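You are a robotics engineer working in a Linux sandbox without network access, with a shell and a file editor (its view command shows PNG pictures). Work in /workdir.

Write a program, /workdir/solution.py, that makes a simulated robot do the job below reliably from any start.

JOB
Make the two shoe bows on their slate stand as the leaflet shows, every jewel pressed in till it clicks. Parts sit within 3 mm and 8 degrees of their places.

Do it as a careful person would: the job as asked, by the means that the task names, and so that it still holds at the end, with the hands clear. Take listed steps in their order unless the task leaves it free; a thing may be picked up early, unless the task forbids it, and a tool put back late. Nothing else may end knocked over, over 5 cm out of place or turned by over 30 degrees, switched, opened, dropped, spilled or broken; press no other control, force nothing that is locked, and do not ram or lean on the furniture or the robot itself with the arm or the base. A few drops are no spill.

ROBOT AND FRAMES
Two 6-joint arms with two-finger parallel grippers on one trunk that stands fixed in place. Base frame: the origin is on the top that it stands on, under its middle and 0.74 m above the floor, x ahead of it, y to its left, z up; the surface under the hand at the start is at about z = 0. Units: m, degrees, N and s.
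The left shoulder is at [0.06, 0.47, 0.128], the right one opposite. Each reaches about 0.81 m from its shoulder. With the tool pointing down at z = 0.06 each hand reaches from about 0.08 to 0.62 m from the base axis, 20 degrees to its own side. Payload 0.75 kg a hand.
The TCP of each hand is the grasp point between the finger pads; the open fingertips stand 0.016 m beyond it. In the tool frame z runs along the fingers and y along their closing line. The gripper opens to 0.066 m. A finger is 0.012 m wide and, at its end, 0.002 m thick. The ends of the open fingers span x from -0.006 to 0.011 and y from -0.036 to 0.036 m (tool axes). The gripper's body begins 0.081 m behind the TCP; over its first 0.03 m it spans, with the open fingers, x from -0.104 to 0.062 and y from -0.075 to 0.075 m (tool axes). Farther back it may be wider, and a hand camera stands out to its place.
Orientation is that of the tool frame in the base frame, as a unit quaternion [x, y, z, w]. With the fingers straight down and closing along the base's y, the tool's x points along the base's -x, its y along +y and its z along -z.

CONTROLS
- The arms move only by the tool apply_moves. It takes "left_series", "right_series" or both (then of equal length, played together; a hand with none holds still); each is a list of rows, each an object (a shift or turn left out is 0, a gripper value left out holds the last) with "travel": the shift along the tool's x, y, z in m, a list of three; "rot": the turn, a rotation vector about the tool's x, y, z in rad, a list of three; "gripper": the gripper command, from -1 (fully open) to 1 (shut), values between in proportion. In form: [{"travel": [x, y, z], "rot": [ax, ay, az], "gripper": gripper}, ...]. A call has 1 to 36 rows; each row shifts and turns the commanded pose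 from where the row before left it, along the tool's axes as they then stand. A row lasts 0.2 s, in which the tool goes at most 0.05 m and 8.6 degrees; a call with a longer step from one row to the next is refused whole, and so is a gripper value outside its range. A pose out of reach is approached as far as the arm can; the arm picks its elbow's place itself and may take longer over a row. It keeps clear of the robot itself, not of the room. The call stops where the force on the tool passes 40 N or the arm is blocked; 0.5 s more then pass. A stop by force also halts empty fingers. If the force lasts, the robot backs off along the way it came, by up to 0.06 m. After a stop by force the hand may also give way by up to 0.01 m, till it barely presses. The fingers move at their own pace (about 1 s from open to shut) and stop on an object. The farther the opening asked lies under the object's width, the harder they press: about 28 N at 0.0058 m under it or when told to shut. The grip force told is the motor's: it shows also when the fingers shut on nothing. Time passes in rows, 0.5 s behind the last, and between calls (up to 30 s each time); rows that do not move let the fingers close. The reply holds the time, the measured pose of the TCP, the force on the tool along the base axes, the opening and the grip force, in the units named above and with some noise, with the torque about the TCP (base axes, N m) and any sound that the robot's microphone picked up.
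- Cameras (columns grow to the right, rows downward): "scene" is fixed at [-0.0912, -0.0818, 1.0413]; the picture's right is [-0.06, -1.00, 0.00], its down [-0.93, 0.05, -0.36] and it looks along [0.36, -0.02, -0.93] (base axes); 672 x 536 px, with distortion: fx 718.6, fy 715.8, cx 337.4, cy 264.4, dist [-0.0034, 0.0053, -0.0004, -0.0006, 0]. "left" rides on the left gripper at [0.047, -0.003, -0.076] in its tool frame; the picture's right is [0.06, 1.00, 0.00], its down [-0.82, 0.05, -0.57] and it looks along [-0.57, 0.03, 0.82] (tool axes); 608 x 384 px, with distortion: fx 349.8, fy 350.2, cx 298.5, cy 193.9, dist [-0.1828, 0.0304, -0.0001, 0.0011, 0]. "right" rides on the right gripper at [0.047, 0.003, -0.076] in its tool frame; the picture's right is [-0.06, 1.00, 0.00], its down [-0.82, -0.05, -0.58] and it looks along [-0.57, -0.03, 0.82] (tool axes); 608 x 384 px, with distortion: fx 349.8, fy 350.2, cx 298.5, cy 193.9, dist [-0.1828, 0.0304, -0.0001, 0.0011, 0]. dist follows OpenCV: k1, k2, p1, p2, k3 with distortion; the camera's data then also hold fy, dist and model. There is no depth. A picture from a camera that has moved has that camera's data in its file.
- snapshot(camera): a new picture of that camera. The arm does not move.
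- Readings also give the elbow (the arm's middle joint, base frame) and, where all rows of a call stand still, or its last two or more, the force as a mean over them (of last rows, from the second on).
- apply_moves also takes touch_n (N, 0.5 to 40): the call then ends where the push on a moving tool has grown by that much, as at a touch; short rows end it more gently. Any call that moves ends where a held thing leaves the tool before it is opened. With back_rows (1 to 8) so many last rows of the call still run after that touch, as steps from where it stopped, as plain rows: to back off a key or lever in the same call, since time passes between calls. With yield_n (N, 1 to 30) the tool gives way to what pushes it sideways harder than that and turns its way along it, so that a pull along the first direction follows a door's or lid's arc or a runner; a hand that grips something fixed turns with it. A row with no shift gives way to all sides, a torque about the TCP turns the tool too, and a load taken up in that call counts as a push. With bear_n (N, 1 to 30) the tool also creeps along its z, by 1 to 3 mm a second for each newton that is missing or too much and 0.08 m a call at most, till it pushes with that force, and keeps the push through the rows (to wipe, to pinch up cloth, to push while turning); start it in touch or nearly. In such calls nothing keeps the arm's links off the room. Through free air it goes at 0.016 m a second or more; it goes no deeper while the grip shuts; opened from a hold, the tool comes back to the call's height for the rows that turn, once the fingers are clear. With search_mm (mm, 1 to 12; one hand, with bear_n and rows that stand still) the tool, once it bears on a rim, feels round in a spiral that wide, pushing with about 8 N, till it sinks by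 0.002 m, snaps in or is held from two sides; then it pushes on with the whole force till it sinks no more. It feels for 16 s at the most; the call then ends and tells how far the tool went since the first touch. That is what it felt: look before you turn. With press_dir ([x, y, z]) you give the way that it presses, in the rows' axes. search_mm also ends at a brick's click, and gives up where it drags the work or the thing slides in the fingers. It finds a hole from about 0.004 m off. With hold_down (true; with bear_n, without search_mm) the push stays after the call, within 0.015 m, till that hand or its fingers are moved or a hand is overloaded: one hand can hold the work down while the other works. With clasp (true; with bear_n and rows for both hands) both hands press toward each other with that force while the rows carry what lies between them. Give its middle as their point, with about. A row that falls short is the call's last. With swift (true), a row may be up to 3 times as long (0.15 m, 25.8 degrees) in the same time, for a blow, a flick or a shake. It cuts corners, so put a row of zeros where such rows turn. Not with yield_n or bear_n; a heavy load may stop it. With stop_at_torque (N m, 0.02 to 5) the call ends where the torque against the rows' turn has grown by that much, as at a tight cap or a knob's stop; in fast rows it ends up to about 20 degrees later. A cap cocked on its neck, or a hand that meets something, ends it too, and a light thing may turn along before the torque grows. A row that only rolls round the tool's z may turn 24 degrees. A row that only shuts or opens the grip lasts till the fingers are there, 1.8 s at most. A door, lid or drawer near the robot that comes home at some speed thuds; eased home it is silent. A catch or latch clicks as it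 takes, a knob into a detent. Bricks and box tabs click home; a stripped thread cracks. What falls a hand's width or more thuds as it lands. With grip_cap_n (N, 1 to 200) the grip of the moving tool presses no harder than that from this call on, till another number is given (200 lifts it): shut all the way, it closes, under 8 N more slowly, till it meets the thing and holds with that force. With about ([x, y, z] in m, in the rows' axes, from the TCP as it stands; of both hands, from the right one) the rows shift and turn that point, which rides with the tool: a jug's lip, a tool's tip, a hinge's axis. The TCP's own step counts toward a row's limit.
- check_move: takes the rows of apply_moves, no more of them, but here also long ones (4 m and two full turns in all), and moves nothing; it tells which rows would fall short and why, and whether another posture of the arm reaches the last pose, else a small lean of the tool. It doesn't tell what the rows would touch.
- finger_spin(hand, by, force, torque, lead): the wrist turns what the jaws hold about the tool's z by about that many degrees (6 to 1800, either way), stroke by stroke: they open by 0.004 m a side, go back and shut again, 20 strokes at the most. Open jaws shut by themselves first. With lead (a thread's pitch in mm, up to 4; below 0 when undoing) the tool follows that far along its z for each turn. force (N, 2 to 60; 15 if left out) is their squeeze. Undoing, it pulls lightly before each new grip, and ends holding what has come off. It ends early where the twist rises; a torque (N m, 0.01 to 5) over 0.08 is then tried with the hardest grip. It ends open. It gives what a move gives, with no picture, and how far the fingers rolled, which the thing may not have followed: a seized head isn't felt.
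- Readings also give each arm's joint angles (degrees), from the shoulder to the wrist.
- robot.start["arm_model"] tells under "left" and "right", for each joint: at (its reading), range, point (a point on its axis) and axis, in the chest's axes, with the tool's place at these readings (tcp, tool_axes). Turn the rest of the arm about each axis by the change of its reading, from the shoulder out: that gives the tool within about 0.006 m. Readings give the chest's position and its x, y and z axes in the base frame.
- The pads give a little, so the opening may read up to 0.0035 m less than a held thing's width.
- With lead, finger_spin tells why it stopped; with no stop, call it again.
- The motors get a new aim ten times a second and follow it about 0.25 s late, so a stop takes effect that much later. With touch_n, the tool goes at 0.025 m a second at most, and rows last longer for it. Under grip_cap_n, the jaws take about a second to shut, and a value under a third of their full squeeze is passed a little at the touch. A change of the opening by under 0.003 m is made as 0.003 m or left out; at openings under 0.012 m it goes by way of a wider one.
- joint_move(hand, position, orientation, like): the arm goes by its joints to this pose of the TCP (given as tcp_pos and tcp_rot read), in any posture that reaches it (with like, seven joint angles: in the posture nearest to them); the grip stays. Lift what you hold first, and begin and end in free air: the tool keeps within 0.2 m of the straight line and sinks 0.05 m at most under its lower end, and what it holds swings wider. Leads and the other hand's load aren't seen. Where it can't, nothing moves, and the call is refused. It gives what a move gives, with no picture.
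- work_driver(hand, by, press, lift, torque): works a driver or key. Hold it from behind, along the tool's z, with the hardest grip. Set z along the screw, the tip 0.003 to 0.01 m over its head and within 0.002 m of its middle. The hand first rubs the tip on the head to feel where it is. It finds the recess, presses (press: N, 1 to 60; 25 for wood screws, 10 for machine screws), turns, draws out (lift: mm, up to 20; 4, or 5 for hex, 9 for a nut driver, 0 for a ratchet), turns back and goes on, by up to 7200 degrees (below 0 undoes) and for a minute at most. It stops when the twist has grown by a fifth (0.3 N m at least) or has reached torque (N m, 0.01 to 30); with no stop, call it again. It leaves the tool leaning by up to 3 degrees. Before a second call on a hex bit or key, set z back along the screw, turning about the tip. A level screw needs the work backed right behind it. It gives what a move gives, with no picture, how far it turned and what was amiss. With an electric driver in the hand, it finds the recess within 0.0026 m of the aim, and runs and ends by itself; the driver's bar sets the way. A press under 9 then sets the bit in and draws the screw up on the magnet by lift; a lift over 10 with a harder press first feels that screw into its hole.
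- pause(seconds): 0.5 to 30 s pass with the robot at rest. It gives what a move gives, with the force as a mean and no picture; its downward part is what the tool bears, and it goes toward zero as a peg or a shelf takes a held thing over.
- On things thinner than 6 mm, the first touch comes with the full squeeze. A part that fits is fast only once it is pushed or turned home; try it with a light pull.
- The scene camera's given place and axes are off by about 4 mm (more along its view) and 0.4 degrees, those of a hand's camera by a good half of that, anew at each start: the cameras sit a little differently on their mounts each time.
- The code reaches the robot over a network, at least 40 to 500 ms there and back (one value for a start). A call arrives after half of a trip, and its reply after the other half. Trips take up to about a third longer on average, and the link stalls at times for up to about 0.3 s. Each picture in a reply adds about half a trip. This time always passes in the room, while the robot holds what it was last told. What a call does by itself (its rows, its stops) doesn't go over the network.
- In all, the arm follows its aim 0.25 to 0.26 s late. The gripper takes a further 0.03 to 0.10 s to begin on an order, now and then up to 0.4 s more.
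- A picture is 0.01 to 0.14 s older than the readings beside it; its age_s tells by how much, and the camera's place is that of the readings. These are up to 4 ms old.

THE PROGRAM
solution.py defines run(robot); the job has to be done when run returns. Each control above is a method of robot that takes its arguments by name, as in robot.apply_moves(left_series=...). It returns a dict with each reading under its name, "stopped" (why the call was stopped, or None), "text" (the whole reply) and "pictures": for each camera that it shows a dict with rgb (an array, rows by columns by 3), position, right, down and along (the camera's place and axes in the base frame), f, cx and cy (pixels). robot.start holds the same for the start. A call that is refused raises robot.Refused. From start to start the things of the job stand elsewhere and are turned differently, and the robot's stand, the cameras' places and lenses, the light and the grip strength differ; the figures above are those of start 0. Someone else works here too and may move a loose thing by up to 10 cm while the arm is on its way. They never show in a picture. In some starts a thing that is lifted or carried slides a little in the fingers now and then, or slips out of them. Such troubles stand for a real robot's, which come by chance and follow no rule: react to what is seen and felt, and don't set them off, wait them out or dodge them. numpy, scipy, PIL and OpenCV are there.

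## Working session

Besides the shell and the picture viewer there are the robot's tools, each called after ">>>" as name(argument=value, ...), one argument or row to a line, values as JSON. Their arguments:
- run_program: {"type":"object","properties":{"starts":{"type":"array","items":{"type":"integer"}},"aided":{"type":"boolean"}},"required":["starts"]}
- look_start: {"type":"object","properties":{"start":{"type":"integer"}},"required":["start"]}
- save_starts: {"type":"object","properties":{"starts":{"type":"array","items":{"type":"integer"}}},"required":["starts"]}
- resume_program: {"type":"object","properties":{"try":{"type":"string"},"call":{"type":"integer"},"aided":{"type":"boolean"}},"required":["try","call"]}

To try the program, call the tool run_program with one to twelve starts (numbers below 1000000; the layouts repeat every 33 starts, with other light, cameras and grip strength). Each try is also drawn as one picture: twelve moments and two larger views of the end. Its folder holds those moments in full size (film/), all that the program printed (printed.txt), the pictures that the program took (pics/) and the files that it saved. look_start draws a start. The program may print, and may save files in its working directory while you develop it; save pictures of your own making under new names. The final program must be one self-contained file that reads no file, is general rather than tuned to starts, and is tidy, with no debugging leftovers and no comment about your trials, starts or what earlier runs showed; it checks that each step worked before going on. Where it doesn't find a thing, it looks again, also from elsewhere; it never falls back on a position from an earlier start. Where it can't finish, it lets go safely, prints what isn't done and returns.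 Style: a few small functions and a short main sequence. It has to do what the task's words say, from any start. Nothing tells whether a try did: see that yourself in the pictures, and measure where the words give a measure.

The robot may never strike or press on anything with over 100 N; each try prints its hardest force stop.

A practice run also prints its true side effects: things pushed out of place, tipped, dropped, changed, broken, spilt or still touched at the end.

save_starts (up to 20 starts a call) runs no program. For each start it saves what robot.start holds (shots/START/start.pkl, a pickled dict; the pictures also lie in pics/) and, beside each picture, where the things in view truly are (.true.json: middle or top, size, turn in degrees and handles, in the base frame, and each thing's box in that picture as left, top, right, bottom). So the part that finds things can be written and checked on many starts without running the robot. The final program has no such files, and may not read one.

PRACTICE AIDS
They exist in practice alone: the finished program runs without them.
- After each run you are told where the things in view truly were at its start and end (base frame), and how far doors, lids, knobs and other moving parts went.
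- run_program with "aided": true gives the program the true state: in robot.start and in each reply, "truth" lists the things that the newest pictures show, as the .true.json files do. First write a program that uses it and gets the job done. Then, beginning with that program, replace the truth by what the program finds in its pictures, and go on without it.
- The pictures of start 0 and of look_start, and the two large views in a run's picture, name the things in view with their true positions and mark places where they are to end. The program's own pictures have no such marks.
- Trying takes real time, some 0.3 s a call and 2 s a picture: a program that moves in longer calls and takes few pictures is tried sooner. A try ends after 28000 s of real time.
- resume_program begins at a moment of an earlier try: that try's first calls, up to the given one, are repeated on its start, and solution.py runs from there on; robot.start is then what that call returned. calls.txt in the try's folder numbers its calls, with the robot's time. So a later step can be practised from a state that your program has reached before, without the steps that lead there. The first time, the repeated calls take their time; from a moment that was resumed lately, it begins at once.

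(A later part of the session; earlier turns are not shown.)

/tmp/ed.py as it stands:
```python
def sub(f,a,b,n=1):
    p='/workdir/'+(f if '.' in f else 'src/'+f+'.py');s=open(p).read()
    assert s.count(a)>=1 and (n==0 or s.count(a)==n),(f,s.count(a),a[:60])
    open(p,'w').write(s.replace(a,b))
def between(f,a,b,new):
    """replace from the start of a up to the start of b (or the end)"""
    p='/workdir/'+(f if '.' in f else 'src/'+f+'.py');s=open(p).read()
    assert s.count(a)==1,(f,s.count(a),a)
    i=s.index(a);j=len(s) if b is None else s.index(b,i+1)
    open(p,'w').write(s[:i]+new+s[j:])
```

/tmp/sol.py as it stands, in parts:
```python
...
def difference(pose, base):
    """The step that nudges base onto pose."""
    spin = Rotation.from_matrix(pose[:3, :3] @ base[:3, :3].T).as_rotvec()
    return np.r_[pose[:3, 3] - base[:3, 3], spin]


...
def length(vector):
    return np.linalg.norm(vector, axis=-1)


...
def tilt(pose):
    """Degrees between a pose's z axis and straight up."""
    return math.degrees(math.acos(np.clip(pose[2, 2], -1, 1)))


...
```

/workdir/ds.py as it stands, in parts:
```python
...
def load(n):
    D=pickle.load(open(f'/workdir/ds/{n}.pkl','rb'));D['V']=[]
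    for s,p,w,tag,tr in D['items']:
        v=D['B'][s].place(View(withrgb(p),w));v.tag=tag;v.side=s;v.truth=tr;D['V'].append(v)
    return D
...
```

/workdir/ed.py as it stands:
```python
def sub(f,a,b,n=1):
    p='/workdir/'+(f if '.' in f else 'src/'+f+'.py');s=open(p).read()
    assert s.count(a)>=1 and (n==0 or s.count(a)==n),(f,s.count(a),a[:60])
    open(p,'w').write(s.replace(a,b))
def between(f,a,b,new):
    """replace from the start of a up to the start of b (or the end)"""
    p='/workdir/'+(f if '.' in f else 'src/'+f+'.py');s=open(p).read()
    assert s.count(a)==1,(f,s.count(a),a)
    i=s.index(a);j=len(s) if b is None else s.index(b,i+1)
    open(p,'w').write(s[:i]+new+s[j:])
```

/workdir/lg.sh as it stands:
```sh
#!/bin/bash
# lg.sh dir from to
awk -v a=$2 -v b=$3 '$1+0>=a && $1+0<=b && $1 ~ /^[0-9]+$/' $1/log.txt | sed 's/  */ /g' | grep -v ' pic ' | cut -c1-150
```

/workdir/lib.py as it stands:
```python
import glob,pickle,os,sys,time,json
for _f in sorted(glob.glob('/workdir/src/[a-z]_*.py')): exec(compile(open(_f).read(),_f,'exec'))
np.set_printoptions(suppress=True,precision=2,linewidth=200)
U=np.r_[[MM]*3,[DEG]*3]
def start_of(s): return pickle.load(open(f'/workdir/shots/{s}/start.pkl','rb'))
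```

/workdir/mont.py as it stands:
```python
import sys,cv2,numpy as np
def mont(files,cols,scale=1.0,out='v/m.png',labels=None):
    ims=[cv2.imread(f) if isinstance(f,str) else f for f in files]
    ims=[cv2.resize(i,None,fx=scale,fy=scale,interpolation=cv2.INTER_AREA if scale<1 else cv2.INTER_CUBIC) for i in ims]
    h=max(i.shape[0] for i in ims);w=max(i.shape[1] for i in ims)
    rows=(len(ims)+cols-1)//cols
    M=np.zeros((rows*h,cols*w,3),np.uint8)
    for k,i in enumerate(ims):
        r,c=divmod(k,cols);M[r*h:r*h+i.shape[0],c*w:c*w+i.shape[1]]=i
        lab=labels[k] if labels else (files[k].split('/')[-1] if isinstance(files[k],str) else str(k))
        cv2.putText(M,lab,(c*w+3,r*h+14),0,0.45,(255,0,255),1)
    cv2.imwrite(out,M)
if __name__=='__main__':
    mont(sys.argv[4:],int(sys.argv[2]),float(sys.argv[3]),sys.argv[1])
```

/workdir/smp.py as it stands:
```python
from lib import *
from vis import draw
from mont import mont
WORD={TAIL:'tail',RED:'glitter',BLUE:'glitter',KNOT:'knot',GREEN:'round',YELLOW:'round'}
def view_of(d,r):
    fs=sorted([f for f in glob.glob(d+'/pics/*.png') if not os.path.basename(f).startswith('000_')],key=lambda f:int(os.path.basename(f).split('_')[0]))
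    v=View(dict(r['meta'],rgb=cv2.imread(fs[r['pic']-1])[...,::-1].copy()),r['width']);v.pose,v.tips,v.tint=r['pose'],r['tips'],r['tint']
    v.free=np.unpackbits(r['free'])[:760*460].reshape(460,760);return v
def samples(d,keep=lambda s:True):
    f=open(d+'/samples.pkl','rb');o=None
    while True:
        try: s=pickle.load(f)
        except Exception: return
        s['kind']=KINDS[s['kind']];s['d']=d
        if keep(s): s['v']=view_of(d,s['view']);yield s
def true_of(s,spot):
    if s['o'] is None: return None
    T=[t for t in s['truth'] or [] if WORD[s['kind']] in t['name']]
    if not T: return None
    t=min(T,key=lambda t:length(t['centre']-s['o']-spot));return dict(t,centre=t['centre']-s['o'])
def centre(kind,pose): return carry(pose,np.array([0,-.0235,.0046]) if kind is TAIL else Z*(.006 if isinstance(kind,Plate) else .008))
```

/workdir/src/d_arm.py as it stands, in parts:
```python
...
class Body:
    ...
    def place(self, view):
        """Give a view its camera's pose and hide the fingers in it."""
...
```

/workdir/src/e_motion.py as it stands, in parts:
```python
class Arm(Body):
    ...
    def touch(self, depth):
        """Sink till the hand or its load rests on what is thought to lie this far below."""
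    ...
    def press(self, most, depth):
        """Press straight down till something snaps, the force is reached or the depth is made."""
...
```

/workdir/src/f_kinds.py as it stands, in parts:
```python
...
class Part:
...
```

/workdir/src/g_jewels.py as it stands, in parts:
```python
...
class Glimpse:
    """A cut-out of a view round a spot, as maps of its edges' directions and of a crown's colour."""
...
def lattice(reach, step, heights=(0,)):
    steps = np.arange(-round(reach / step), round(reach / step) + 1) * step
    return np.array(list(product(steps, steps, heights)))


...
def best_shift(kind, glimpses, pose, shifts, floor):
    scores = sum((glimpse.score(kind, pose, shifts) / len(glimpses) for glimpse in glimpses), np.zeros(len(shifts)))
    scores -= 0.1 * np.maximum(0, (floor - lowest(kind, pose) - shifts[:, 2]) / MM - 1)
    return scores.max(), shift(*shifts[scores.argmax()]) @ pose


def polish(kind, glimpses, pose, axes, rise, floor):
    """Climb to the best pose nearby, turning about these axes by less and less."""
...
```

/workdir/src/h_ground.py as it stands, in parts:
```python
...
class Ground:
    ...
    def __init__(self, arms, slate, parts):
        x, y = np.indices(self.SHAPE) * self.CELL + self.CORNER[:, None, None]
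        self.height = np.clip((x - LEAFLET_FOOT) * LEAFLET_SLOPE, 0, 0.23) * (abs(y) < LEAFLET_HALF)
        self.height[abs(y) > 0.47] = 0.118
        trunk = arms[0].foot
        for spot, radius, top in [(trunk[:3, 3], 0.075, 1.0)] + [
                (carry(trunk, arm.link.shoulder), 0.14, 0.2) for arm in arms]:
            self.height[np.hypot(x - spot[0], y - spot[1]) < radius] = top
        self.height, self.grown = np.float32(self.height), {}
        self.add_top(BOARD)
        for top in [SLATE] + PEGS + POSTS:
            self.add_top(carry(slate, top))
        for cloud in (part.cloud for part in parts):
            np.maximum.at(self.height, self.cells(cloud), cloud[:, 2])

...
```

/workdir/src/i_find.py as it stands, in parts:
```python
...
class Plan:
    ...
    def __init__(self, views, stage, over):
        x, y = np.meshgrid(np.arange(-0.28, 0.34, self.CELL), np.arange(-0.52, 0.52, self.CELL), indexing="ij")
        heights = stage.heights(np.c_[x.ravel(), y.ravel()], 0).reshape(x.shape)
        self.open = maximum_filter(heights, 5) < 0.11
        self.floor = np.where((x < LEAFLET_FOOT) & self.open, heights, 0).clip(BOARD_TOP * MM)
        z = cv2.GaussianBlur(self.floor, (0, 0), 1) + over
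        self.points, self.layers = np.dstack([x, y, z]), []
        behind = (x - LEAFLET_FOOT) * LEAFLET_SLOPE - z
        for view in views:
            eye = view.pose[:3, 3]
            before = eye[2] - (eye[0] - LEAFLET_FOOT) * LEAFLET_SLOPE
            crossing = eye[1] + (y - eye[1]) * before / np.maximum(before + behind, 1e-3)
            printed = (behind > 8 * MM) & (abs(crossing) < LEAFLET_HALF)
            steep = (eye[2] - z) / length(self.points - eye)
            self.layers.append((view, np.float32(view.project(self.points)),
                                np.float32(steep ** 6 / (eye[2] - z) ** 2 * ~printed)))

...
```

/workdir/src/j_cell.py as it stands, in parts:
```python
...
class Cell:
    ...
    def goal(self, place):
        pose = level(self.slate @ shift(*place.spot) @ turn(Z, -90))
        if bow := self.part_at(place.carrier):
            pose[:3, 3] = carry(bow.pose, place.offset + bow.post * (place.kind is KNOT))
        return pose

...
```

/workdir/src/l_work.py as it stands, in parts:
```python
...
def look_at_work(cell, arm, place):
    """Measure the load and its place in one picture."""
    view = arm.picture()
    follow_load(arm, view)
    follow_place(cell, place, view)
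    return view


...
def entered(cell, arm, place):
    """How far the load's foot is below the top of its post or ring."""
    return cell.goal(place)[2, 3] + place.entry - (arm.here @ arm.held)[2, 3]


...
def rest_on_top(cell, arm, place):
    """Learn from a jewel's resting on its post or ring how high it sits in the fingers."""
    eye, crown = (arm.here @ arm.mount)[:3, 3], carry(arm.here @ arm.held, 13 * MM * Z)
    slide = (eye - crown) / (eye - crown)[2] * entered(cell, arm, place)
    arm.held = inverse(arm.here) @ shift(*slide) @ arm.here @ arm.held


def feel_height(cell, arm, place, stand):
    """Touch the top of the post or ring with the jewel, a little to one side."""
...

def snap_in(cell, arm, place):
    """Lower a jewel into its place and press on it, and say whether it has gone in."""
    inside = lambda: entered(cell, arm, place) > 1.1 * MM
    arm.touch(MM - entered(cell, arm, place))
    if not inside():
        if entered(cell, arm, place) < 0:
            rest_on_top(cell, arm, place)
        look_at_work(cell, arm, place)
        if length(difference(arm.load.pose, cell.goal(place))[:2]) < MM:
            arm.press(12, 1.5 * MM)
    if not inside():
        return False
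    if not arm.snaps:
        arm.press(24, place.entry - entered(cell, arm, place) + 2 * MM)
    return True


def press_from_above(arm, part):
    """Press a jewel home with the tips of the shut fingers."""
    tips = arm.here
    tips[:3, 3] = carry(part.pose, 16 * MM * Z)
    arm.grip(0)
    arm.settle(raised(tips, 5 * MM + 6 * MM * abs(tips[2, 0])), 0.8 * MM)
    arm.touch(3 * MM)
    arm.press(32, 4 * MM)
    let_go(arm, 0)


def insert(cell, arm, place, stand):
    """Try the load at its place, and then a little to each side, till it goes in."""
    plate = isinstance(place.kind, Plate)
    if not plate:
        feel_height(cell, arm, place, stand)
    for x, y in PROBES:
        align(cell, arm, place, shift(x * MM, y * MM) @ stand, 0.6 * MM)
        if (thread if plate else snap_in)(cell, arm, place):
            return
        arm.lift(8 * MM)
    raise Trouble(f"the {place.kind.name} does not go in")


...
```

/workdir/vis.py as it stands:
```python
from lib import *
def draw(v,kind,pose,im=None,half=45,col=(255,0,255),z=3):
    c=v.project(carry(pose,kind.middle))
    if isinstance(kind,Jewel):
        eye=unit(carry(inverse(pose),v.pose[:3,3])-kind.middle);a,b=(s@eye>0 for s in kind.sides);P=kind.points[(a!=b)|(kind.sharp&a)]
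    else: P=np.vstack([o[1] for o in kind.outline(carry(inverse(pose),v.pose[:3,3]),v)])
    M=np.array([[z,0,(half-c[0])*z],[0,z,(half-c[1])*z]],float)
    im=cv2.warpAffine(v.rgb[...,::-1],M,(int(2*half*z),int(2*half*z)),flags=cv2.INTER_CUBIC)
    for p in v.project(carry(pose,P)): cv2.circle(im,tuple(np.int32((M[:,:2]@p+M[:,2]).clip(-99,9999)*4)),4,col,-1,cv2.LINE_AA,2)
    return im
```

View /workdir/v/m.png

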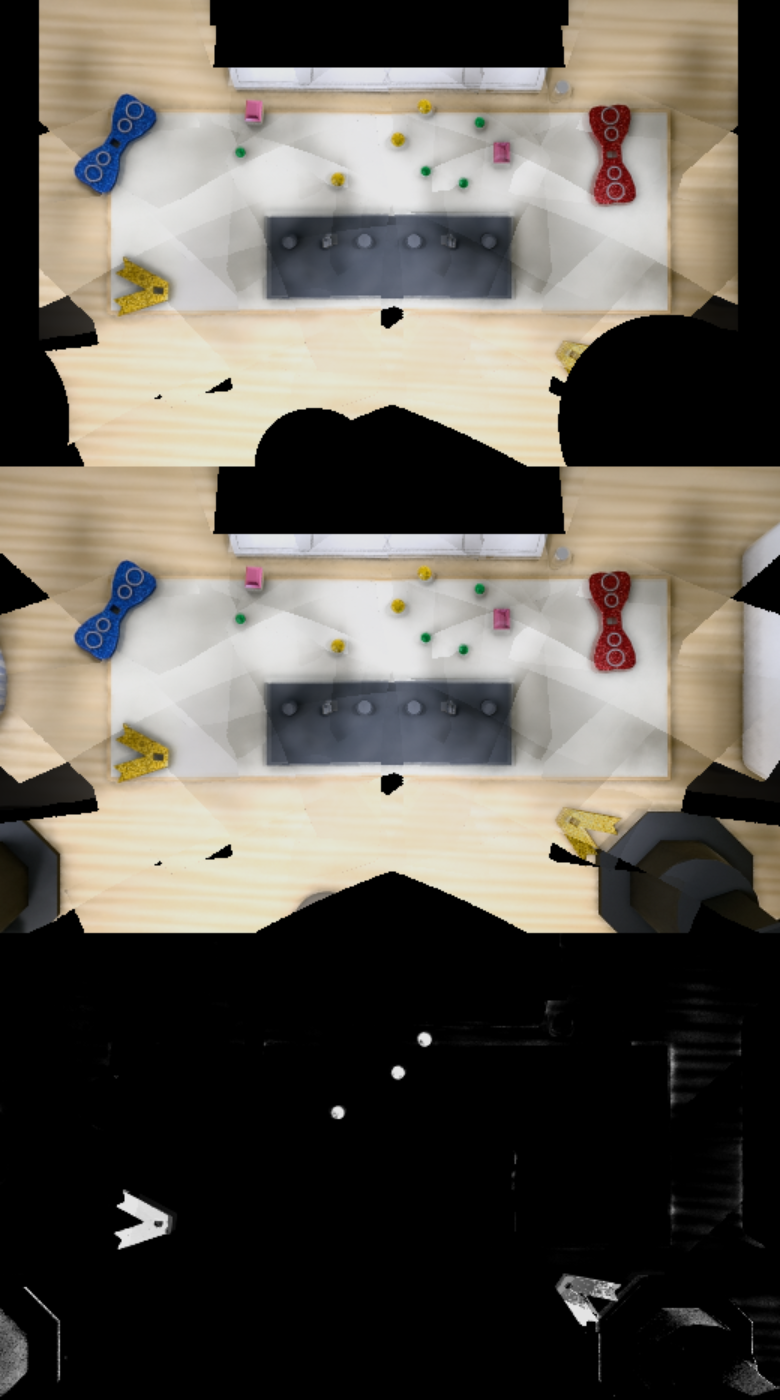

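```bash
cd /workdir && ./lg.sh runs/022_start16 468 540 | cut -c1-125
```

```text
468 swoop [ 0.93 0.58 0.22 -0.03 0.19 -0.14] el37
469 sink 14.2 [107.91 29.13 16.72] F [ 0.4 -0.9 0.8]
470 grip 0.0 -> 17.5 [107.33 29.45 14.8 ] F [0.5 0.5 3.5]
471 lift: moved [-1.32 1.27 15.06]
471 picked; tips in part [-0.16 0. 4.8 ]
472 swoop [-3.25 1.97 -1.09 -0.09 0.02 -0.06] el58
473 swoop [ 0.6 -2.81 -1.01 -0.29 0.15 0.2 ] el56
474 crown True d [-0.15 0. 0. ] [18.7 29.6 58.0 y-59.9 t0.2] T[19 30 66] y90 t0
474 follow red bow True sh0.94/60 d [ 0.93 1.09 1.25 -0.21 -0.12 -0.39] [18.7 83.9 32.2 y-90.1 t0.2] T[19 83 37] y-90 t0
474 place [19.0 33.4 40.0 y-90.1 t0.0] MISS [-0.28 -3.75 17.98]
475 swoop [-1.05 2.65 0.94 0.44 -0.16 -0.07] el58
476 swoop [ 1.94 -0.22 -0.47 -0.12 -0.22 0.07] el58
477 swoop [ 1.72 1.35 -0.7 0.01 0.24 0.32] el58
478 swoop [ 0.61 -0.87 1.32 -0.32 -0.11 -0.09] el58
479 sink 4.3 [15.57 30.61 48.63] F [-0.1 -0.4 1.2]
480 sink 1.5 [15.55 30.29 48.12] F [ 0. -0.2 4.4]
481 sink 1.5 [15.47 29.97 47.83] F [ 0.3 -0.6 10.5]
481 touch: moved [-0.1 -0.56 -5.29] [ 0.3 -0.6 10.5]
481 REST dz -0.0
482 crown True d [0.15 0. 0. ] [15.8 29.7 43.0 y-60.2 t0.5] T[16 30 51] y89 t0
482 follow red bow True sh0.89/41 d [-0.47 0.49 0.91 -0.02 -0.22 0.32] [18.7 83.9 31.9 y-89.8 t0.2] T[19 83 37] y-90 t1
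482 place [19.1 33.5 40.0 y-90.1 t0.0] MISS [-3.31 -3.76 3.01]
483 swoop [-0.6 1.44 -0.7 0.05 -0.19 -0.09] el59
484 swoop [-0.98 -1.26 0.88 0.06 0.07 0.08] el57
485 swoop [ 0.02 -1.26 0.58 0.06 0.08 0.18] el57
486 swoop [ 0.51 -0.57 0.37 -0.02 0.12 -0.09] el58
487 crown True d [1.35 0. 0. ] [19.0 34.0 47.1 y-60.3 t0.2] T[20 33 52] y86 t0
487 follow red bow True sh0.81/34 d [-0.59 0.11 0.24 0.03 -0.01 0.65] [18.4 83.6 31.2 y-89.2 t0.0] T[19 83 37] y-90 t0
487 place [19.2 33.5 40.0 y-90.1 t0.0] MISS [-0.19 0.56 7.12]
488 sink 5.1 [19.44 33.11 48.91] F [0.2 0.5 3.8]
489 sink 1.5 [19.54 32.91 48.81] F [-0.1 0.5 7.1]
489 touch: moved [-0.02 -0.1 -3.15] [-0.1 0.5 7.1]
489 REST dz -1.0
490 crown True d [0.15 0. 0. ] [19.4 33.5 43.0 y-60.3 t0.1] T[20 32 49] y86 t0
490 follow red bow True sh0.78/28 d [-0.05 0.26 0.39 -0.16 0.12 0.61] [18.4 83.7 31.4 y-88.5 t0.2] T[19 83 37] y-89 t0
490 place [19.8 33.5 40.0 y-90.1 t0.0] MISS [-0.45 -0.04 2.97]
492 press 12 peak [ 1.1 -1.4 13. ] -> [19.68 32.61 48.72] [ 0.6 0.2 11.5] snaps 0
492 snap_in False snaps 0 entered 0.1
493 lift: moved [-2. 0.67 3.67]
494 swoop [ 0.4 0.14 -0.29 -0.24 -0.01 0.01] el58
495 crown True d [ 0. -0. 0.] [20.5 33.4 46.8 y-60.1 t0.1] T[21 33 53] y86 t0
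495 follow red bow True sh0.89/40 d [-0.02 0.07 0.66 -0.11 -0.15 -1.17] [18.5 83.6 31.7 y-89.7 t0.2] T[18 83 37] y-90 t0
495 place [19.0 33.3 40.0 y-90.1 t0.0] MISS [1.47 0.1 6.77]
496 swoop [ 0.02 0.19 0.23 0.15 -0.25 -0.23] el58
497 crown True d [-0.15 -0. 0. ] [18.9 33.4 47.6 y-60.4 t0.4] T[20 33 54] y86 t1
497 follow red bow True sh0.82/36 d [-0.38 0.26 0.46 0.01 -0.04 -0.06] [18.4 83.5 31.5 y-89.8 t0.0] T[18 83 37] y-90 t0
497 place [18.7 33.3 40.0 y-90.1 t0.0] MISS [0.23 0.09 7.56]
498 sink 5.6 [19.23 32.47 48.84] F [-0.5 0. 4.7]
499 sink 1.5 [19.33 32.13 48.54] F [ 1. -0.3 10.9]
499 touch: moved [ 0.17 -0.79 -4.82] [ 1. -0.3 10.9]
500 crown True d [0. 0.2 0. ] [19.1 32.6 42.6 y-60.4 t0.3] T[20 32 49] y86 t1
500 follow red bow True sh0.80/28 d [-0.23 -0.28 0.17 -0.06 0.1 1.23] [18.3 83.0 31.2 y-88.5 t0.1] T[18 83 37] y-89 t0
500 place [19.6 33.0 40.0 y-90.1 t0.0] MISS [-0.49 -0.35 2.64]
503 press 12 peak [ 1.5 -1.8 14.3] -> [19.27 32.05 48.52] [-0.4 1.6 11.7] snaps 0
503 snap_in False snaps 0 entered 0.3
504 lift: moved [-0.75 0.52 4.08]
505 swoop [ 1.29 -1.46 -0.1 0.07 0.06 -0.07] el56
506 swoop [0.59 1.95 0.01 0.07 0.07 0.18] el57
507 swoop [-1. -0.9 -0.1 -0.08 0.02 -0.23] el57
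508 swoop [ 0.31 -0.28 -0.59 0.01 -0.03 0.02] el57
509 crown True d [ 0. -0. 0.] [20.2 31.6 46.4 y-60.1 t0.1] T[21 31 53] y86 t1
509 follow red bow True sh0.88/42 d [ 0.12 0.08 0.88 -0.05 -0.11 -1.06] [18.5 83.0 31.9 y-89.6 t0.1] T[18 83 37] y-89 t0
509 place [19.1 32.6 40.0 y-90.1 t0.0] MISS [ 1.12 -1.04 6.41]
510 swoop [-1.9 0.83 -0.09 -0.1 0.03 0.01] el58
511 swoop [0.52 0.29 0.61 0.16 0.01 0.19] el57
512 crown True d [ 0. -0. 0.] [19.7 31.9 47.8 y-59.9 t0.3] T[20 31 54] y87 t1
512 follow red bow True sh0.88/44 d [-0.28 0.54 1.02 -0.01 -0.07 0.44] [18.5 83.2 32.0 y-89.2 t0.1] T[18 83 37] y-89 t0
512 place [19.5 32.7 40.0 y-90.1 t0.0] MISS [ 0.19 -0.83 7.75]
513 sink 5.8 [19.34 32.02 48.82] F [0.1 1.1 5.8]
514 sink 1.5 [19.42 32. 48.61] F [-0.4 3.5 8.1]
514 touch: moved [-0.53 0.58 -4.94] [-0.4 3.5 8.1]
515 crown True d [ 0.45 -0. 0. ] [18.7 32.8 43.0 y-59.9 t0.4] T[20 32 49] y87 t2
515 follow red bow True sh0.72/26 d [-0.3 0.19 0.13 -0.04 0.09 0.04] [18.4 82.9 31.1 y-89.1 t0.1] T[19 82 37] y-89 t0
515 place [19.3 32.9 40.0 y-90.1 t0.0] MISS [-0.57 -0.07 2.97]
517 press 12 peak [ 0.3 1.2 13.4] -> [19.54 31.93 48.42] [ 0.7 1.7 10.9] snaps 0
517 snap_in False snaps 0 entered 0.4
518 lift: moved [-2.08 -0.52 4.07]
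519 swoop [-0.74 -1.12 0.13 -0.11 -0.23 -0.24] el58
520 swoop [ 1.31 -0.53 0.61 0.17 0. -0.07] el57
521 swoop [-1.53 0.5 -0.49 -0.1 0.04 0.16] el58
522 swoop [ 1.49 0.79 0.4 -0.17 0.08 -0.09] el58
523 swoop [ 0.66 -0.35 -1.17 0.14 -0.24 0.08] el57
524 crown True d [-0.3 0. 0. ] [20.2 33.4 45.5 y-60.1 t0.3] T[21 33 52] y86 t2
524 follow red bow True sh0.88/35 d [ 0.13 -0.04 0.45 -0.07 -0.11 -0.83] [18.7 82.8 31.5 y-89.9 t0.1] T[19 82 37] y-90 t0
524 place [18.8 32.6 40.0 y-90.1 t0.0] MISS [1.39 0.78 5.54]
525 swoop [-0.57 1.5 -1. 0.18 0.27 0.17] el58
526 swoop [-0.14 -1.58 0.92 0.05 -0.2 -0.23] el57
527 swoop [-0.1 0.92 -0.99 -0.08 0.02 -0.19] el58
528 crown True d [ 0. -0. 0.] [18.7 34.7 46.1 y-60.3 t0.0] T[19 34 52] y86 t2
528 follow red bow True sh0.84/32 d [ 0.07 0.34 0.46 -0.29 -0.03 -0.13] [18.9 82.9 31.5 y-90.1 t0.3] T[19 82 37] y-90 t0
528 place [19.0 32.7 40.0 y-90.1 t0.0] MISS [-0.28 2.07 6.06]
529 swoop [ 1.17 0.4 0.72 0.11 -0.09 -0.07] el57
530 swoop [-0.26 -0.03 0.51 0.01 -0.03 -0.08] el58
531 crown True d [ 0. -0. 0.] [18.7 33.9 47.5 y-60.2 t0.1] T[19 33 54] y86 t2
531 follow red bow True sh0.77/33 d [-0.98 0.52 0.75 -0.19 -0.11 0.79] [18.1 83.2 31.7 y-89.3 t0.2] T[19 82 37] y-90 t0
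531 place [19.0 32.8 40.0 y-90.1 t0.0] MISS [-0.25 1.09 7.5 ]
532 sink 5.5 [18.97 32.9 48.72] F [-0.3 -0.6 7.3]
533 sink 1.5 [19.07 32.56 48.52] F [ 0.9 -0.9 11.5]
533 touch: moved [ 0.01 -0.74 -4.78] [ 0.9 -0.9 11.5]
534 crown True d [ 0. -0. 0.] [18.9 33.2 42.8 y-60.2 t0.2] T[19 32 49] y86 t1
534 follow red bow True sh0.72/28 d [ 0.41 0.85 0.5 -0.14 0.13 -0.25] [18.8 83.7 31.5 y-89.5 t0.2] T[19 83 37] y-90 t0
534 place [19.4 33.4 40.0 y-90.1 t0.0] MISS [-0.55 -0.19 2.84]
538 press 12 peak [ 1.3 -2.6 13.2] -> [18.96 32.6 48.52] [-0.8 0.4 9.9] snaps 0
538 snap_in False snaps 0 entered 0.3
539 lift: moved [-1.16 0.64 5.87]
540 swoop [-0.42 0.26 0.59 -0.29 0.16 0.32] el58
```

```bash
cd /workdir && ./lg.sh runs/022_start14 460 515 | grep -v -E "swoop|follow|sink" | cut -c1-125; grep -c "snap_in True" runs/02[02]*/log.txt runs/019*/log.txt | paste -s; grep -c "snap_in False" runs/02[02]*/log.txt runs/019*/log.txt | paste -s
```

```text
463 touch: moved [ 0.3 -0.08 -4.59] [-1.3 -0.8 10.9]
463 REST dz 0.0
464 crown True d [-0.15 0.2 0. ] [21.4 -129.7 42.8 y120.0 t0.4] T[ 21 -130 51] y32 t0
464 place [17.8 -132.9 40.0 y-90.0 t0.0] MISS [3.59 3.18 2.81]
469 crown True d [-0.75 0. 0. ] [16.4 -131.4 46.4 y120.0 t0.3] T[ 16 -131 55] y37 t0
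469 place [17.9 -132.9 40.0 y-90.0 t0.0] MISS [-1.46 1.46 6.44]
471 crown True d [0.75 0. 0. ] [17.8 -132.9 46.5 y120.0 t0.2] T[ 17 -132 53] y40 t0
471 place [18.0 -133.1 40.0 y-90.0 t0.0] MISS [-0.17 0.17 6.45]
473 touch: moved [ 0.9 0.07 -4.04] [-0.6 -0.5 7.6]
474 crown True d [0. 0. 0.] [18.0 -132.6 42.2 y120.1 t0.3] T[ 18 -132 49] y40 t0
474 place [17.7 -132.9 40.0 y-90.0 t0.0] MISS [0.29 0.31 2.18]
476 press 12 peak [-0.2 1.1 12.9] -> [ 18.65 -132.3 50.37] [-1. -1.8 10.2] snaps 0
476 snap_in False snaps 0 entered 0.8
477 lift: moved [-0.6 -0.89 5.91]
480 crown True d [ 1.2 -0. 0. ] [17.7 -132.9 46.8 y120.3 t0.1] T[ 16 -131 52] y41 t0
480 place [17.9 -132.5 40.0 y-90.0 t0.0] MISS [-0.25 -0.4 6.78]
482 touch: moved [ 1. -0.48 -2.46] [-3.1 -1.6 14.9]
482 REST dz -1.3
483 crown True d [0. 0. 0.] [18.4 -132.6 42.5 y120.3 t0.2] T[ 17 -131 49] y41 t0
483 place [17.8 -132.6 40.0 y-90.0 t0.0] MISS [0.59 0.05 2.54]
485 press 12 peak [-1.7 -3. 16.4] -> [ 18.22 -131.87 52.41] [-2.7 -3.5 14.2] snaps 0
485 snap_in False snaps 0 entered 0.1
486 lift: moved [0.23 0.05 4.34]
488 crown True d [0. 0. 0.] [17.3 -132.6 46.7 y119.9 t0.6] T[ 16 -132 53] y41 t0
488 place [17.9 -132.2 40.0 y-90.0 t0.0] MISS [-0.54 -0.4 6.69]
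491 crown True d [0. 0. 0.] [17.4 -132.5 47.4 y119.9 t0.4] T[ 16 -132 54] y41 t0
491 place [18.0 -132.3 40.0 y-90.0 t0.0] MISS [-0.59 -0.24 7.42]
493 crown True d [0. 0. 0.] [17.7 -133.2 46.8 y120.2 t0.1] T[ 17 -132 53] y41 t0
493 place [18.1 -132.2 40.0 y-90.0 t0.0] MISS [-0.37 -0.99 6.78]
495 touch: moved [ 1.25 0.46 -3.6 ] [-1.7 -1.1 9.8]
495 REST dz -0.2
496 crown True d [-0.15 -0. 0. ] [18.6 -132.2 42.7 y120.2 t0.3] T[ 18 -132 49] y41 t1
496 place [18.1 -132.3 40.0 y-90.0 t0.0] MISS [0.52 0.14 2.69]
498 press 12 peak [-0.2 -0.1 14.9] -> [ 18.85 -131.84 52.29] [-2.5 -1.9 12.8] snaps 0
498 snap_in False snaps 0 entered 0.4
499 lift: moved [-0.54 -1.08 4.25]
501 crown True d [0.15 0. 0. ] [17.5 -131.3 45.8 y120.3 t0.3] T[ 17 -130 52] y41 t0
501 place [18.2 -132.4 40.0 y-90.0 t0.0] MISS [-0.76 1.13 5.85]
503 touch: moved [ 1.64 0.34 -1.24] [-2.3 -2. 12.4]
503 REST dz -1.6
504 crown True d [0. 0. 0.] [18.2 -129.7 42.4 y120.3 t0.6] T[ 18 -130 51] y41 t1
504 place [18.2 -132.3 40.0 y-90.0 t0.0] MISS [-0.03 2.63 2.43]
504 snap_in False snaps 0 entered 0.6
505 lift: moved [ 0.26 -1.28 4.25]
507 crown True d [0. 0. 0.] [19.4 -132.0 45.8 y119.9 t0.2] T[ 19 -132 54] y41 t1
507 place [18.5 -132.3 40.0 y-90.0 t0.0] MISS [0.91 0.32 5.84]
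510 touch: moved [ 0.93 -0.25 -4.57] [-0.1 0.6 8.6]
514 press 24 peak [ 0.4 1.8 14.4] -> [ 20.11 -132.62 51.46] [-0.7 -0.8 9.2] snaps 1
514 snap_in True snaps 1 entered 2.8
515 grip 34.0 -> 33.5 [ 20.34 -132.15 50.57] F [-1. -0.6 1.2]
runs/020_start11/log.txt:0	runs/020_start12/log.txt:1	runs/020_start2/log.txt:0	runs/020_start9/log.txt:10	runs/022_start14/log.txt:10	runs/022_start15/log.txt:10	runs/022_start16/log.txt:10	runs/022_start18/log.txt:0	runs/022_start20/log.txt:10	runs/022_start6/log.txt:10	runs/022_start7/log.txt:1	runs/022_start8/log.txt:10	runs/019_start0/log.txt:0	runs/019_start1/log.txt:0	runs/019_start10/log.txt:10	runs/019_start13/log.txt:10	runs/019_start2/log.txt:10	runs/019_start3/log.txt:10	runs/019_start4/log.txt:10	runs/019_start5/log.txt:10
runs/020_start11/log.txt:0	runs/020_start12/log.txt:0	runs/020_start2/log.txt:0	runs/020_start9/log.txt:0	runs/022_start14/log.txt:4	runs/022_start15/log.txt:0	runs/022_start16/log.txt:6	runs/022_start18/log.txt:0	runs/022_start20/log.txt:0	runs/022_start6/log.txt:0	runs/022_start7/log.txt:0	runs/022_start8/log.txt:5	runs/019_start0/log.txt:0	runs/019_start1/log.txt:0	runs/019_start10/log.txt:0	runs/019_start13/log.txt:0	runs/019_start2/log.txt:0	runs/019_start3/log.txt:0	runs/019_start4/log.txt:0	runs/019_start5/log.txt:1
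```

```bash
cd /workdir && grep -B9 "snap_in False" runs/022_start8/log.txt runs/019_start5/log.txt -h | grep -E "crown|place|snap_in|press" | sed 's/  */ /g' | cut -c1-125
```

```text
173 place [18.3 82.5 40.0 y-90.1 t0.0] MISS [ 0.71 0.24 10.4 ]
176 crown True d [ 0.45 -0. 0. ] [19.3 85.6 46.0 y89.9 t0.5] T[19 86 54] y90 t2
176 place [18.4 82.2 40.0 y-90.1 t0.0] MISS [0.93 3.45 5.96]
176 snap_in False snaps 0 entered 0.0
215 place [18.4 -82.0 40.0 y-90.1 t0.0] MISS [-0.28 0.72 10.47]
218 crown True d [-0.15 0. 0. ] [18.9 -80.7 45.7 y-90.1 t0.2] T[ 18 -81 54] y90 t0
218 place [18.4 -82.1 40.0 y-90.1 t0.0] MISS [0.48 1.35 5.7 ]
218 snap_in False snaps 0 entered 0.3
418 place [18.9 132.4 40.0 y-90.1 t0.0] MISS [-0.03 -0.58 7.08]
421 crown True d [0.15 0. 0. ] [18.6 132.7 42.7 y-60.3 t0.1] T[ 19 132 49] y-72 t0
421 place [19.2 132.4 40.0 y-90.1 t0.0] MISS [-0.52 0.31 2.73]
425 press 12 peak [-1.8 4.7 14.5] -> [ 19.85 132.14 48.43] [-2.7 4.7 10.2] snaps 0
425 snap_in False snaps 0 entered 0.7
431 place [20.0 132.8 40.0 y-90.1 t0.0] MISS [ 0.51 -0.2 7.04]
434 crown True d [0. 0. 0.] [20.8 132.7 42.6 y-60.0 t0.1] T[ 21 132 49] y-72 t1
434 place [21.2 132.6 40.0 y-90.1 t0.0] MISS [-0.38 0.1 2.62]
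436 press 12 peak [-3.7 6.6 13.2] -> [ 21.91 131.89 48.55] [-3.7 6.6 13.2] snaps 0
436 snap_in False snaps 0 entered 0.5
443 place [22.0 132.8 40.0 y-90.1 t0.0] MISS [-0.56 -1.62 6.44]
446 crown True d [0. 0. 0.] [23.5 127.5 43.3 y-60.1 t0.7] T[ 23 128 51] y-72 t1
446 place [22.0 132.3 40.0 y-90.1 t0.0] MISS [ 1.46 -4.8 3.31]
446 snap_in False snaps 0 entered -0.3
188 place [17.7 82.2 40.0 y-90.0 t0.0] MISS [ 0.2 -0.08 9.97]
191 crown True d [0. 0.2 0. ] [18.6 81.9 46.0 y90.7 t0.4] T[18 81 54] y-89 t1
191 place [17.9 82.2 40.0 y-90.0 t0.0] MISS [ 0.7 -0.29 6. ]
193 press 12 peak [-0.5 -0.7 13.2] -> [18.34 81.77 51.24] [-2. -1.2 10.4] snaps 0
193 snap_in False snaps 0 entered 0.1
```

```bash
cd /workdir && ./lg.sh runs/022_start8 165 184 | grep -v follow | cut -c1-125; ./lg.sh runs/022_start8 410 462 | grep -v follow | cut -c1-125
```

```text
165 swoop [-0.94 0.34 0.73 -0.18 0.07 -0.06] el43
166 swoop [0.85 0.53 0.25 0.15 0.2 0.27] el43
167 swoop [-0.52 0.49 0.33 -0.01 0.05 0.09] el43
168 crown True d [ 1.35 -0.2 0. ] [17.7 81.3 50.5 y90.0 t0.1] T[18 84 54] y90 t3
168 place [18.3 82.4 40.0 y-90.1 t0.0] MISS [-0.59 -1.11 10.47]
169 swoop [ 0.7 -0.54 0.03 0.07 -0.01 -0.16] el43
170 swoop [-0.14 -1.55 -1.3 -0.34 -0.27 0.06] el43
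171 swoop [-0.95 1.01 -0.15 0.23 0.15 -0.06] el42
172 swoop [ 0.36 0.51 0.25 0.23 0.15 -0.06] el42
173 crown True d [0. 0. 0.] [19.0 82.8 50.4 y89.9 t0.2] T[19 86 54] y90 t3
173 place [18.3 82.5 40.0 y-90.1 t0.0] MISS [ 0.71 0.24 10.4 ]
174 sink 5.4 [19.06 85.05 52.79] F [ 0.3 0.5 12.9]
175 sink 1.5 [19.16 85.15 52.79] F [ 0.6 0.6 12.5]
175 touch: moved [ 0.16 0.59 -0.45] [ 0.6 0.6 12.5]
175 REST dz -3.9
176 crown True d [ 0.45 -0. 0. ] [19.3 85.6 46.0 y89.9 t0.5] T[19 86 54] y90 t2
176 place [18.4 82.2 40.0 y-90.1 t0.0] MISS [0.93 3.45 5.96]
176 snap_in False snaps 0 entered 0.0
177 lift: moved [ 0.74 -1.29 4.7 ]
178 swoop [ 0.49 -0.03 0.57 0.08 0.12 0.19] el43
179 crown True d [0. 0.2 0. ] [19.1 81.8 50.5 y90.1 t0.1] T[19 82 59] y90 t3
179 place [18.4 82.3 40.0 y-90.1 t0.0] MISS [ 0.78 -0.54 10.47]
180 swoop [ 0.29 -0.53 0.37 0.23 -0.01 -0.08] el44
181 crown True d [0. 0. 0.] [18.6 81.2 50.3 y89.9 t0.1] T[18 82 58] y90 t3
181 place [18.4 82.4 40.0 y-90.1 t0.0] MISS [ 0.21 -1.11 10.33]
182 swoop [-1.17 -0.07 -0.14 -0.1 -0.01 -0.07] el43
183 swoop [ 0.82 -0.18 -0.78 -0.42 -0.35 0.07] el43
184 crown True d [0. 0. 0.] [19.7 82.2 49.1 y89.9 t0.6] T[19 82 57] y90 t4
184 place [18.6 82.6 40.0 y-90.1 t0.0] MISS [ 1.06 -0.39 9.13]
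410 swoop [ 0.83 0.99 -0.05 -0.14 0.14 -0.24] el100
411 swoop [ 0.23 1.19 0.22 0.09 -0.13 -0.08] el100
412 swoop [-0.61 -0.45 -0.88 -0.07 0.12 0.13] el100
413 crown True d [ 1.2 -0. 0. ] [16.9 133.4 46.2 y-60.1 t0.2] T[ 18 132 53] y-72 t0
413 place [18.3 132.6 40.0 y-90.1 t0.0] MISS [-1.41 0.75 6.17]
414 swoop [-0. 0.28 0.71 0.13 -0.14 -0.27] el100
415 crown True d [0. 0. 0.] [18.1 133.2 47.8 y-60.5 t0.1] T[ 19 132 54] y-72 t0
415 place [18.9 132.6 40.0 y-90.1 t0.0] MISS [-0.73 0.6 7.8 ]
416 swoop [ 0.45 -1.17 -0.29 0.03 0.06 0.15] el99
417 swoop [-0.05 -0.77 -0.18 0.07 0.02 -0.2 ] el99
418 crown True d [-0.15 -0. 0. ] [18.9 131.8 47.1 y-60.3 t0.1] T[ 19 131 53] y-72 t0
418 place [18.9 132.4 40.0 y-90.1 t0.0] MISS [-0.03 -0.58 7.08]
419 sink 5.1 [ 19.01 132.54 48.62] F [-1.6 2.4 4.9]
420 sink 1.5 [ 19.13 132.5 48.43] F [-1.7 4.7 10.1]
420 touch: moved [-0.04 1.19 -4.74] [-1.7 4.7 10.1]
421 crown True d [0.15 0. 0. ] [18.6 132.7 42.7 y-60.3 t0.1] T[ 19 132 49] y-72 t0
421 place [19.2 132.4 40.0 y-90.1 t0.0] MISS [-0.52 0.31 2.73]
425 press 12 peak [-1.8 4.7 14.5] -> [ 19.85 132.14 48.43] [-2.7 4.7 10.2] snaps 0
425 snap_in False snaps 0 entered 0.7
426 lift: moved [0.65 0.19 4.58]
427 swoop [ 0.46 0.95 1.42 -0.01 -0.07 -0.1 ] el100
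428 swoop [-0.34 0.45 -0.28 -0.11 0.01 0.04] el100
429 crown True d [0. 0. 0.] [18.6 132.8 47.1 y-60.2 t0.2] T[ 19 132 53] y-72 t1
429 place [20.4 132.3 40.0 y-90.1 t0.0] MISS [-1.75 0.48 7.1 ]
430 swoop [0.54 0.22 0.13 0.02 0.07 0.14] el99
431 crown True d [0. 0. 0.] [20.5 132.6 47.0 y-60.0 t0.1] T[ 21 131 54] y-72 t1
431 place [20.0 132.8 40.0 y-90.1 t0.0] MISS [ 0.51 -0.2 7.04]
432 sink 5.0 [ 21.22 131.98 48.64] F [-0.7 2. 5.3]
433 sink 1.5 [ 21.46 131.97 48.44] F [-2.7 5.4 9. ]
433 touch: moved [ 0.57 0.04 -4.69] [-2.7 5.4 9. ]
434 crown True d [0. 0. 0.] [20.8 132.7 42.6 y-60.0 t0.1] T[ 21 132 49] y-72 t1
434 place [21.2 132.6 40.0 y-90.1 t0.0] MISS [-0.38 0.1 2.62]
436 press 12 peak [-3.7 6.6 13.2] -> [ 21.91 131.89 48.55] [-3.7 6.6 13.2] snaps 0
436 snap_in False snaps 0 entered 0.5
437 lift: moved [-0.26 -0.29 3.78]
438 swoop [-0.18 -0.23 -0.97 0.04 0.06 0.05] el99
439 crown True d [-0.15 0. 0. ] [20.6 131.1 46.2 y-60.3 t0.3] T[ 21 130 53] y-72 t2
439 place [21.8 132.6 40.0 y-90.1 t0.0] MISS [-1.16 -1.53 6.17]
440 swoop [-0.32 -0.14 1.14 -0.04 0.08 -0.23] el99
441 crown True d [0. 0. 0.] [21.2 131.4 48.1 y-60.4 t0.2] T[ 21 130 54] y-72 t2
441 place [22.1 132.6 40.0 y-90.1 t0.0] MISS [-0.89 -1.17 8.12]
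442 swoop [-0.55 -0.47 -0.77 -0.02 -0.04 0.06] el99
443 crown True d [0. 0. 0.] [21.4 131.2 46.4 y-60.1 t0.1] T[ 22 130 53] y-72 t1
443 place [22.0 132.8 40.0 y-90.1 t0.0] MISS [-0.56 -1.62 6.44]
444 sink 4.4 [ 22.64 129.58 50.62] F [0.1 0.8 4.3]
445 sink 1.5 [ 23.21 128.52 50.52] F [-0.5 1.5 7.2]
445 touch: moved [ 1.48 -2.18 -2.01] [-0.5 1.5 7.2]
445 REST dz -1.4
446 crown True d [0. 0. 0.] [23.5 127.5 43.3 y-60.1 t0.7] T[ 23 128 51] y-72 t1
446 place [22.0 132.3 40.0 y-90.1 t0.0] MISS [ 1.46 -4.8 3.31]
446 snap_in False snaps 0 entered -0.3
447 lift: moved [-0.64 2.07 1.68]
448 swoop [ 0.2 0.65 0.5 -0.08 -0.13 0.07] el100
449 crown True d [0.3 0.2 0. ] [21.7 134.5 47.8 y-60.2 t0.2] T[ 22 135 56] y-72 t1
449 place [22.0 132.5 40.0 y-90.1 t0.0] MISS [-0.3 2.02 7.84]
450 swoop [ 0.64 -0.3 -0.08 0.01 0.16 -0.39] el99
451 crown True d [-0.15 0. 0. ] [22.4 133.4 47.1 y-60.6 t0.2] T[ 22 134 55] y-72 t2
451 place [21.8 132.5 40.0 y-90.1 t0.0] MISS [0.6 0.94 7.09]
452 sink 5.1 [ 21.44 133.53 49.06] F [-0.1 0. 1.5]
453 sink 1.5 [ 21.81 132.88 48.76] F [-0.8 0.5 4.4]
454 sink 1.5 [ 22.01 132.58 48.66] F [-0.8 1.7 5.4]
455 sink 1.5 [ 22.46 132.22 48.46] F [-2.3 3.1 11.1]
455 touch: moved [ 0.44 -1.98 -6.16] [-2.3 3.1 11.1]
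459 press 24 peak [-1.5 2.3 17. ] -> [ 22.59 132.69 47.37] [-1.2 2. 10. ] snaps 1
459 snap_in True snaps 1 entered 3.1
460 grip 34.0 -> 33.6 [ 21.98 132.35 47.57] F [-0.4 -1. -0.8]
461 lift: moved [ 0.05 0.98 28.49]
462 grip 66.0 -> 65.6 [ 22.76 134.02 77.35] F [ 0.6 0.1 -2.2]
462 DONE yellow jewel T[ 22 132 48] y-72 t0 T[19 82 37] y-94 t0 slate [1. 0.] y-90
462 MOVE yellow jewel [113.3 11.0 10.0 y0.0 t0.0] right final [16.0 32.6 40.0 y74.9 t0.0] lean 5 -> 5 grip [-0.09 0. 6.5 ] 0.
```

```bash
cd /workdir && python3 - <<'P'
from ed import *
sub('h_ground','arm.link.shoulder), 0.14, 0.2)','arm.link.shoulder), 0.11, 0.2)')
sub('i_find','self.open = maximum_filter(heights, 5) < 0.11','self.open = maximum_filter(heights, 13) < 0.11')
between('l_work','def snap_in','def press_from_above','''def snap_in(cell, arm, place):
    """Lower a jewel into its place and press on it, and say whether it has gone in."""
    arm.touch(MM - entered(cell, arm, place))
    if entered(cell, arm, place) < 1.1 * MM and not arm.snaps:
        if entered(cell, arm, place) < 0:
            rest_on_top(cell, arm, place)
        look_at_work(cell, arm, place)
        if length(difference(arm.load.pose, cell.goal(place))[:2]) > MM:
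            return False
    if not arm.snaps:
        arm.press(24, place.entry - entered(cell, arm, place) + 2 * MM)
    return arm.snaps or entered(cell, arm, place) > 1.5 * MM


''')
sub('l_work','''    if not plate:
        feel_height(cell, arm, place, stand)
    for x, y in PROBES:
''','''    for x, y in PROBES:
        if not plate:
            feel_height(cell, arm, place, stand)
''')
P
cat > t_fs.py <<'P'
from smp import *
import lib
rows=[]
for d in sorted(glob.glob('runs/019_*')+glob.glob('runs/02[02]_*')):
    if not os.path.exists(d+'/samples.pkl'): continue
    for s in samples(d,lambda s:s['tag']=='follow' and isinstance(s['kind'],Jewel)):
        k=s['kind'];p=Part(k,s['guess']);v=s['v']
        coarse,fine=([Glimpse(v,p.middle,k,b*MM)] for b in (.7,.3))
        pose=best_shift(k,coarse,p.pose,lattice(5*MM,MM),-1)[1]
        sc,pose=polish(k,fine,pose,[] if k.round else [Z],False,-1)
        t=true_of(s,p.middle)
        e=length(t['centre']-centre(k,pose))/MM if t else -1
        rows.append((sc,d[5:],s['n'],k.name[:3],s['caller'],'t%.0f'%tilt(p.pose),'mv %.1f'%(length((pose-p.pose)[:3,3])/MM),'err %.1f'%e))
rows.sort();print(len(rows))
for r in rows[:48]: print('%.2f'%r[0],*r[1:])
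P
python3 t_fs.py
```

```text
186
-0.71 022_start14 348 gre w t90 mv 4.1 err 85.1
0.19 022_start7 853 kno w t90 mv 4.5 err 4.1
0.20 022_start7 661 kno w t90 mv 3.3 err 3.6
0.21 022_start7 565 kno w t90 mv 4.4 err 4.2
0.21 022_start7 325 kno w t90 mv 3.3 err 4.1
0.21 022_start7 805 kno w t90 mv 3.4 err 3.7
0.21 022_start7 229 kno w t90 mv 3.9 err 4.0
0.22 022_start7 373 kno w t90 mv 3.6 err 3.8
0.23 022_start7 277 kno w t90 mv 3.1 err 3.5
0.23 022_start7 709 kno w t90 mv 3.1 err 3.9
0.24 022_start7 469 kno w t90 mv 3.4 err 3.7
0.25 020_start12 755 kno w t131 mv 8.1 err 139.5
0.27 022_start7 517 kno w t90 mv 0.7 err 0.9
0.27 022_start7 757 kno w t90 mv 0.8 err 0.7
0.29 022_start7 613 kno w t90 mv 0.6 err 0.8
0.29 022_start7 421 kno w t90 mv 0.6 err 0.7
0.34 020_start12 566 kno w t129 mv 7.1 err 37.2
0.73 019_start3 488 yel w t90 mv 0.4 err 0.5
0.83 019_start4 318 gre w t90 mv 0.7 err 0.2
0.84 022_start15 473 yel w t90 mv 0.4 err 0.4
0.85 022_start8 348 gre w t90 mv 0.2 err 0.3
0.89 022_start14 328 gre w t180 mv 1.3 err 1.3
0.91 022_start16 335 gre w t180 mv 1.1 err 0.9
0.93 022_start8 327 gre w t180 mv 0.7 err 0.4
1.01 022_start6 423 yel w t180 mv 0.5 err 1.0
1.03 022_start14 576 yel w t90 mv 1.0 err 0.6
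1.05 022_start20 417 yel w t137 mv 0.6 err 1.4
1.14 022_start14 403 gre w t90 mv 1.0 err 0.3
1.23 022_start6 403 yel w t138 mv 0.6 err 1.7
1.26 020_start9 807 kno w t0 mv 0.2 err 0.5
1.34 020_start9 731 kno w t0 mv 1.2 err 0.5
1.42 019_start4 299 gre w t90 mv 0.9 err 0.3
1.44 019_start3 302 gre seat t0 mv 0.7 err 1.7
1.46 022_start6 345 yel w t0 mv 0.3 err 0.9
1.46 019_start13 396 yel w t0 mv 1.1 err 0.8
1.46 020_start12 680 kno w t180 mv 0.2 err 0.5
1.50 022_start8 236 gre w t0 mv 0.2 err 0.3
1.50 022_start15 453 yel w t180 mv 1.0 err 0.9
1.51 022_start14 615 yel w t0 mv 0.7 err 0.1
1.52 019_start3 168 kno w t0 mv 0.6 err 0.3
1.52 019_start3 217 kno w t0 mv 0.5 err 1.0
1.52 020_start9 682 kno w t22 mv 0.7 err 0.4
1.53 022_start8 368 gre w t0 mv 0.5 err 0.2
1.54 022_start14 279 gre confirm t0 mv 0.7 err 1.1
1.55 019_start1 293 kno w t0 mv 0.4 err 0.8
1.55 019_start13 303 gre w t0 mv 1.5 err 0.5
1.56 019_start3 469 yel w t140 mv 0.4 err 0.6
1.57 022_start20 464 yel w t0 mv 0.7 err 0.2
```

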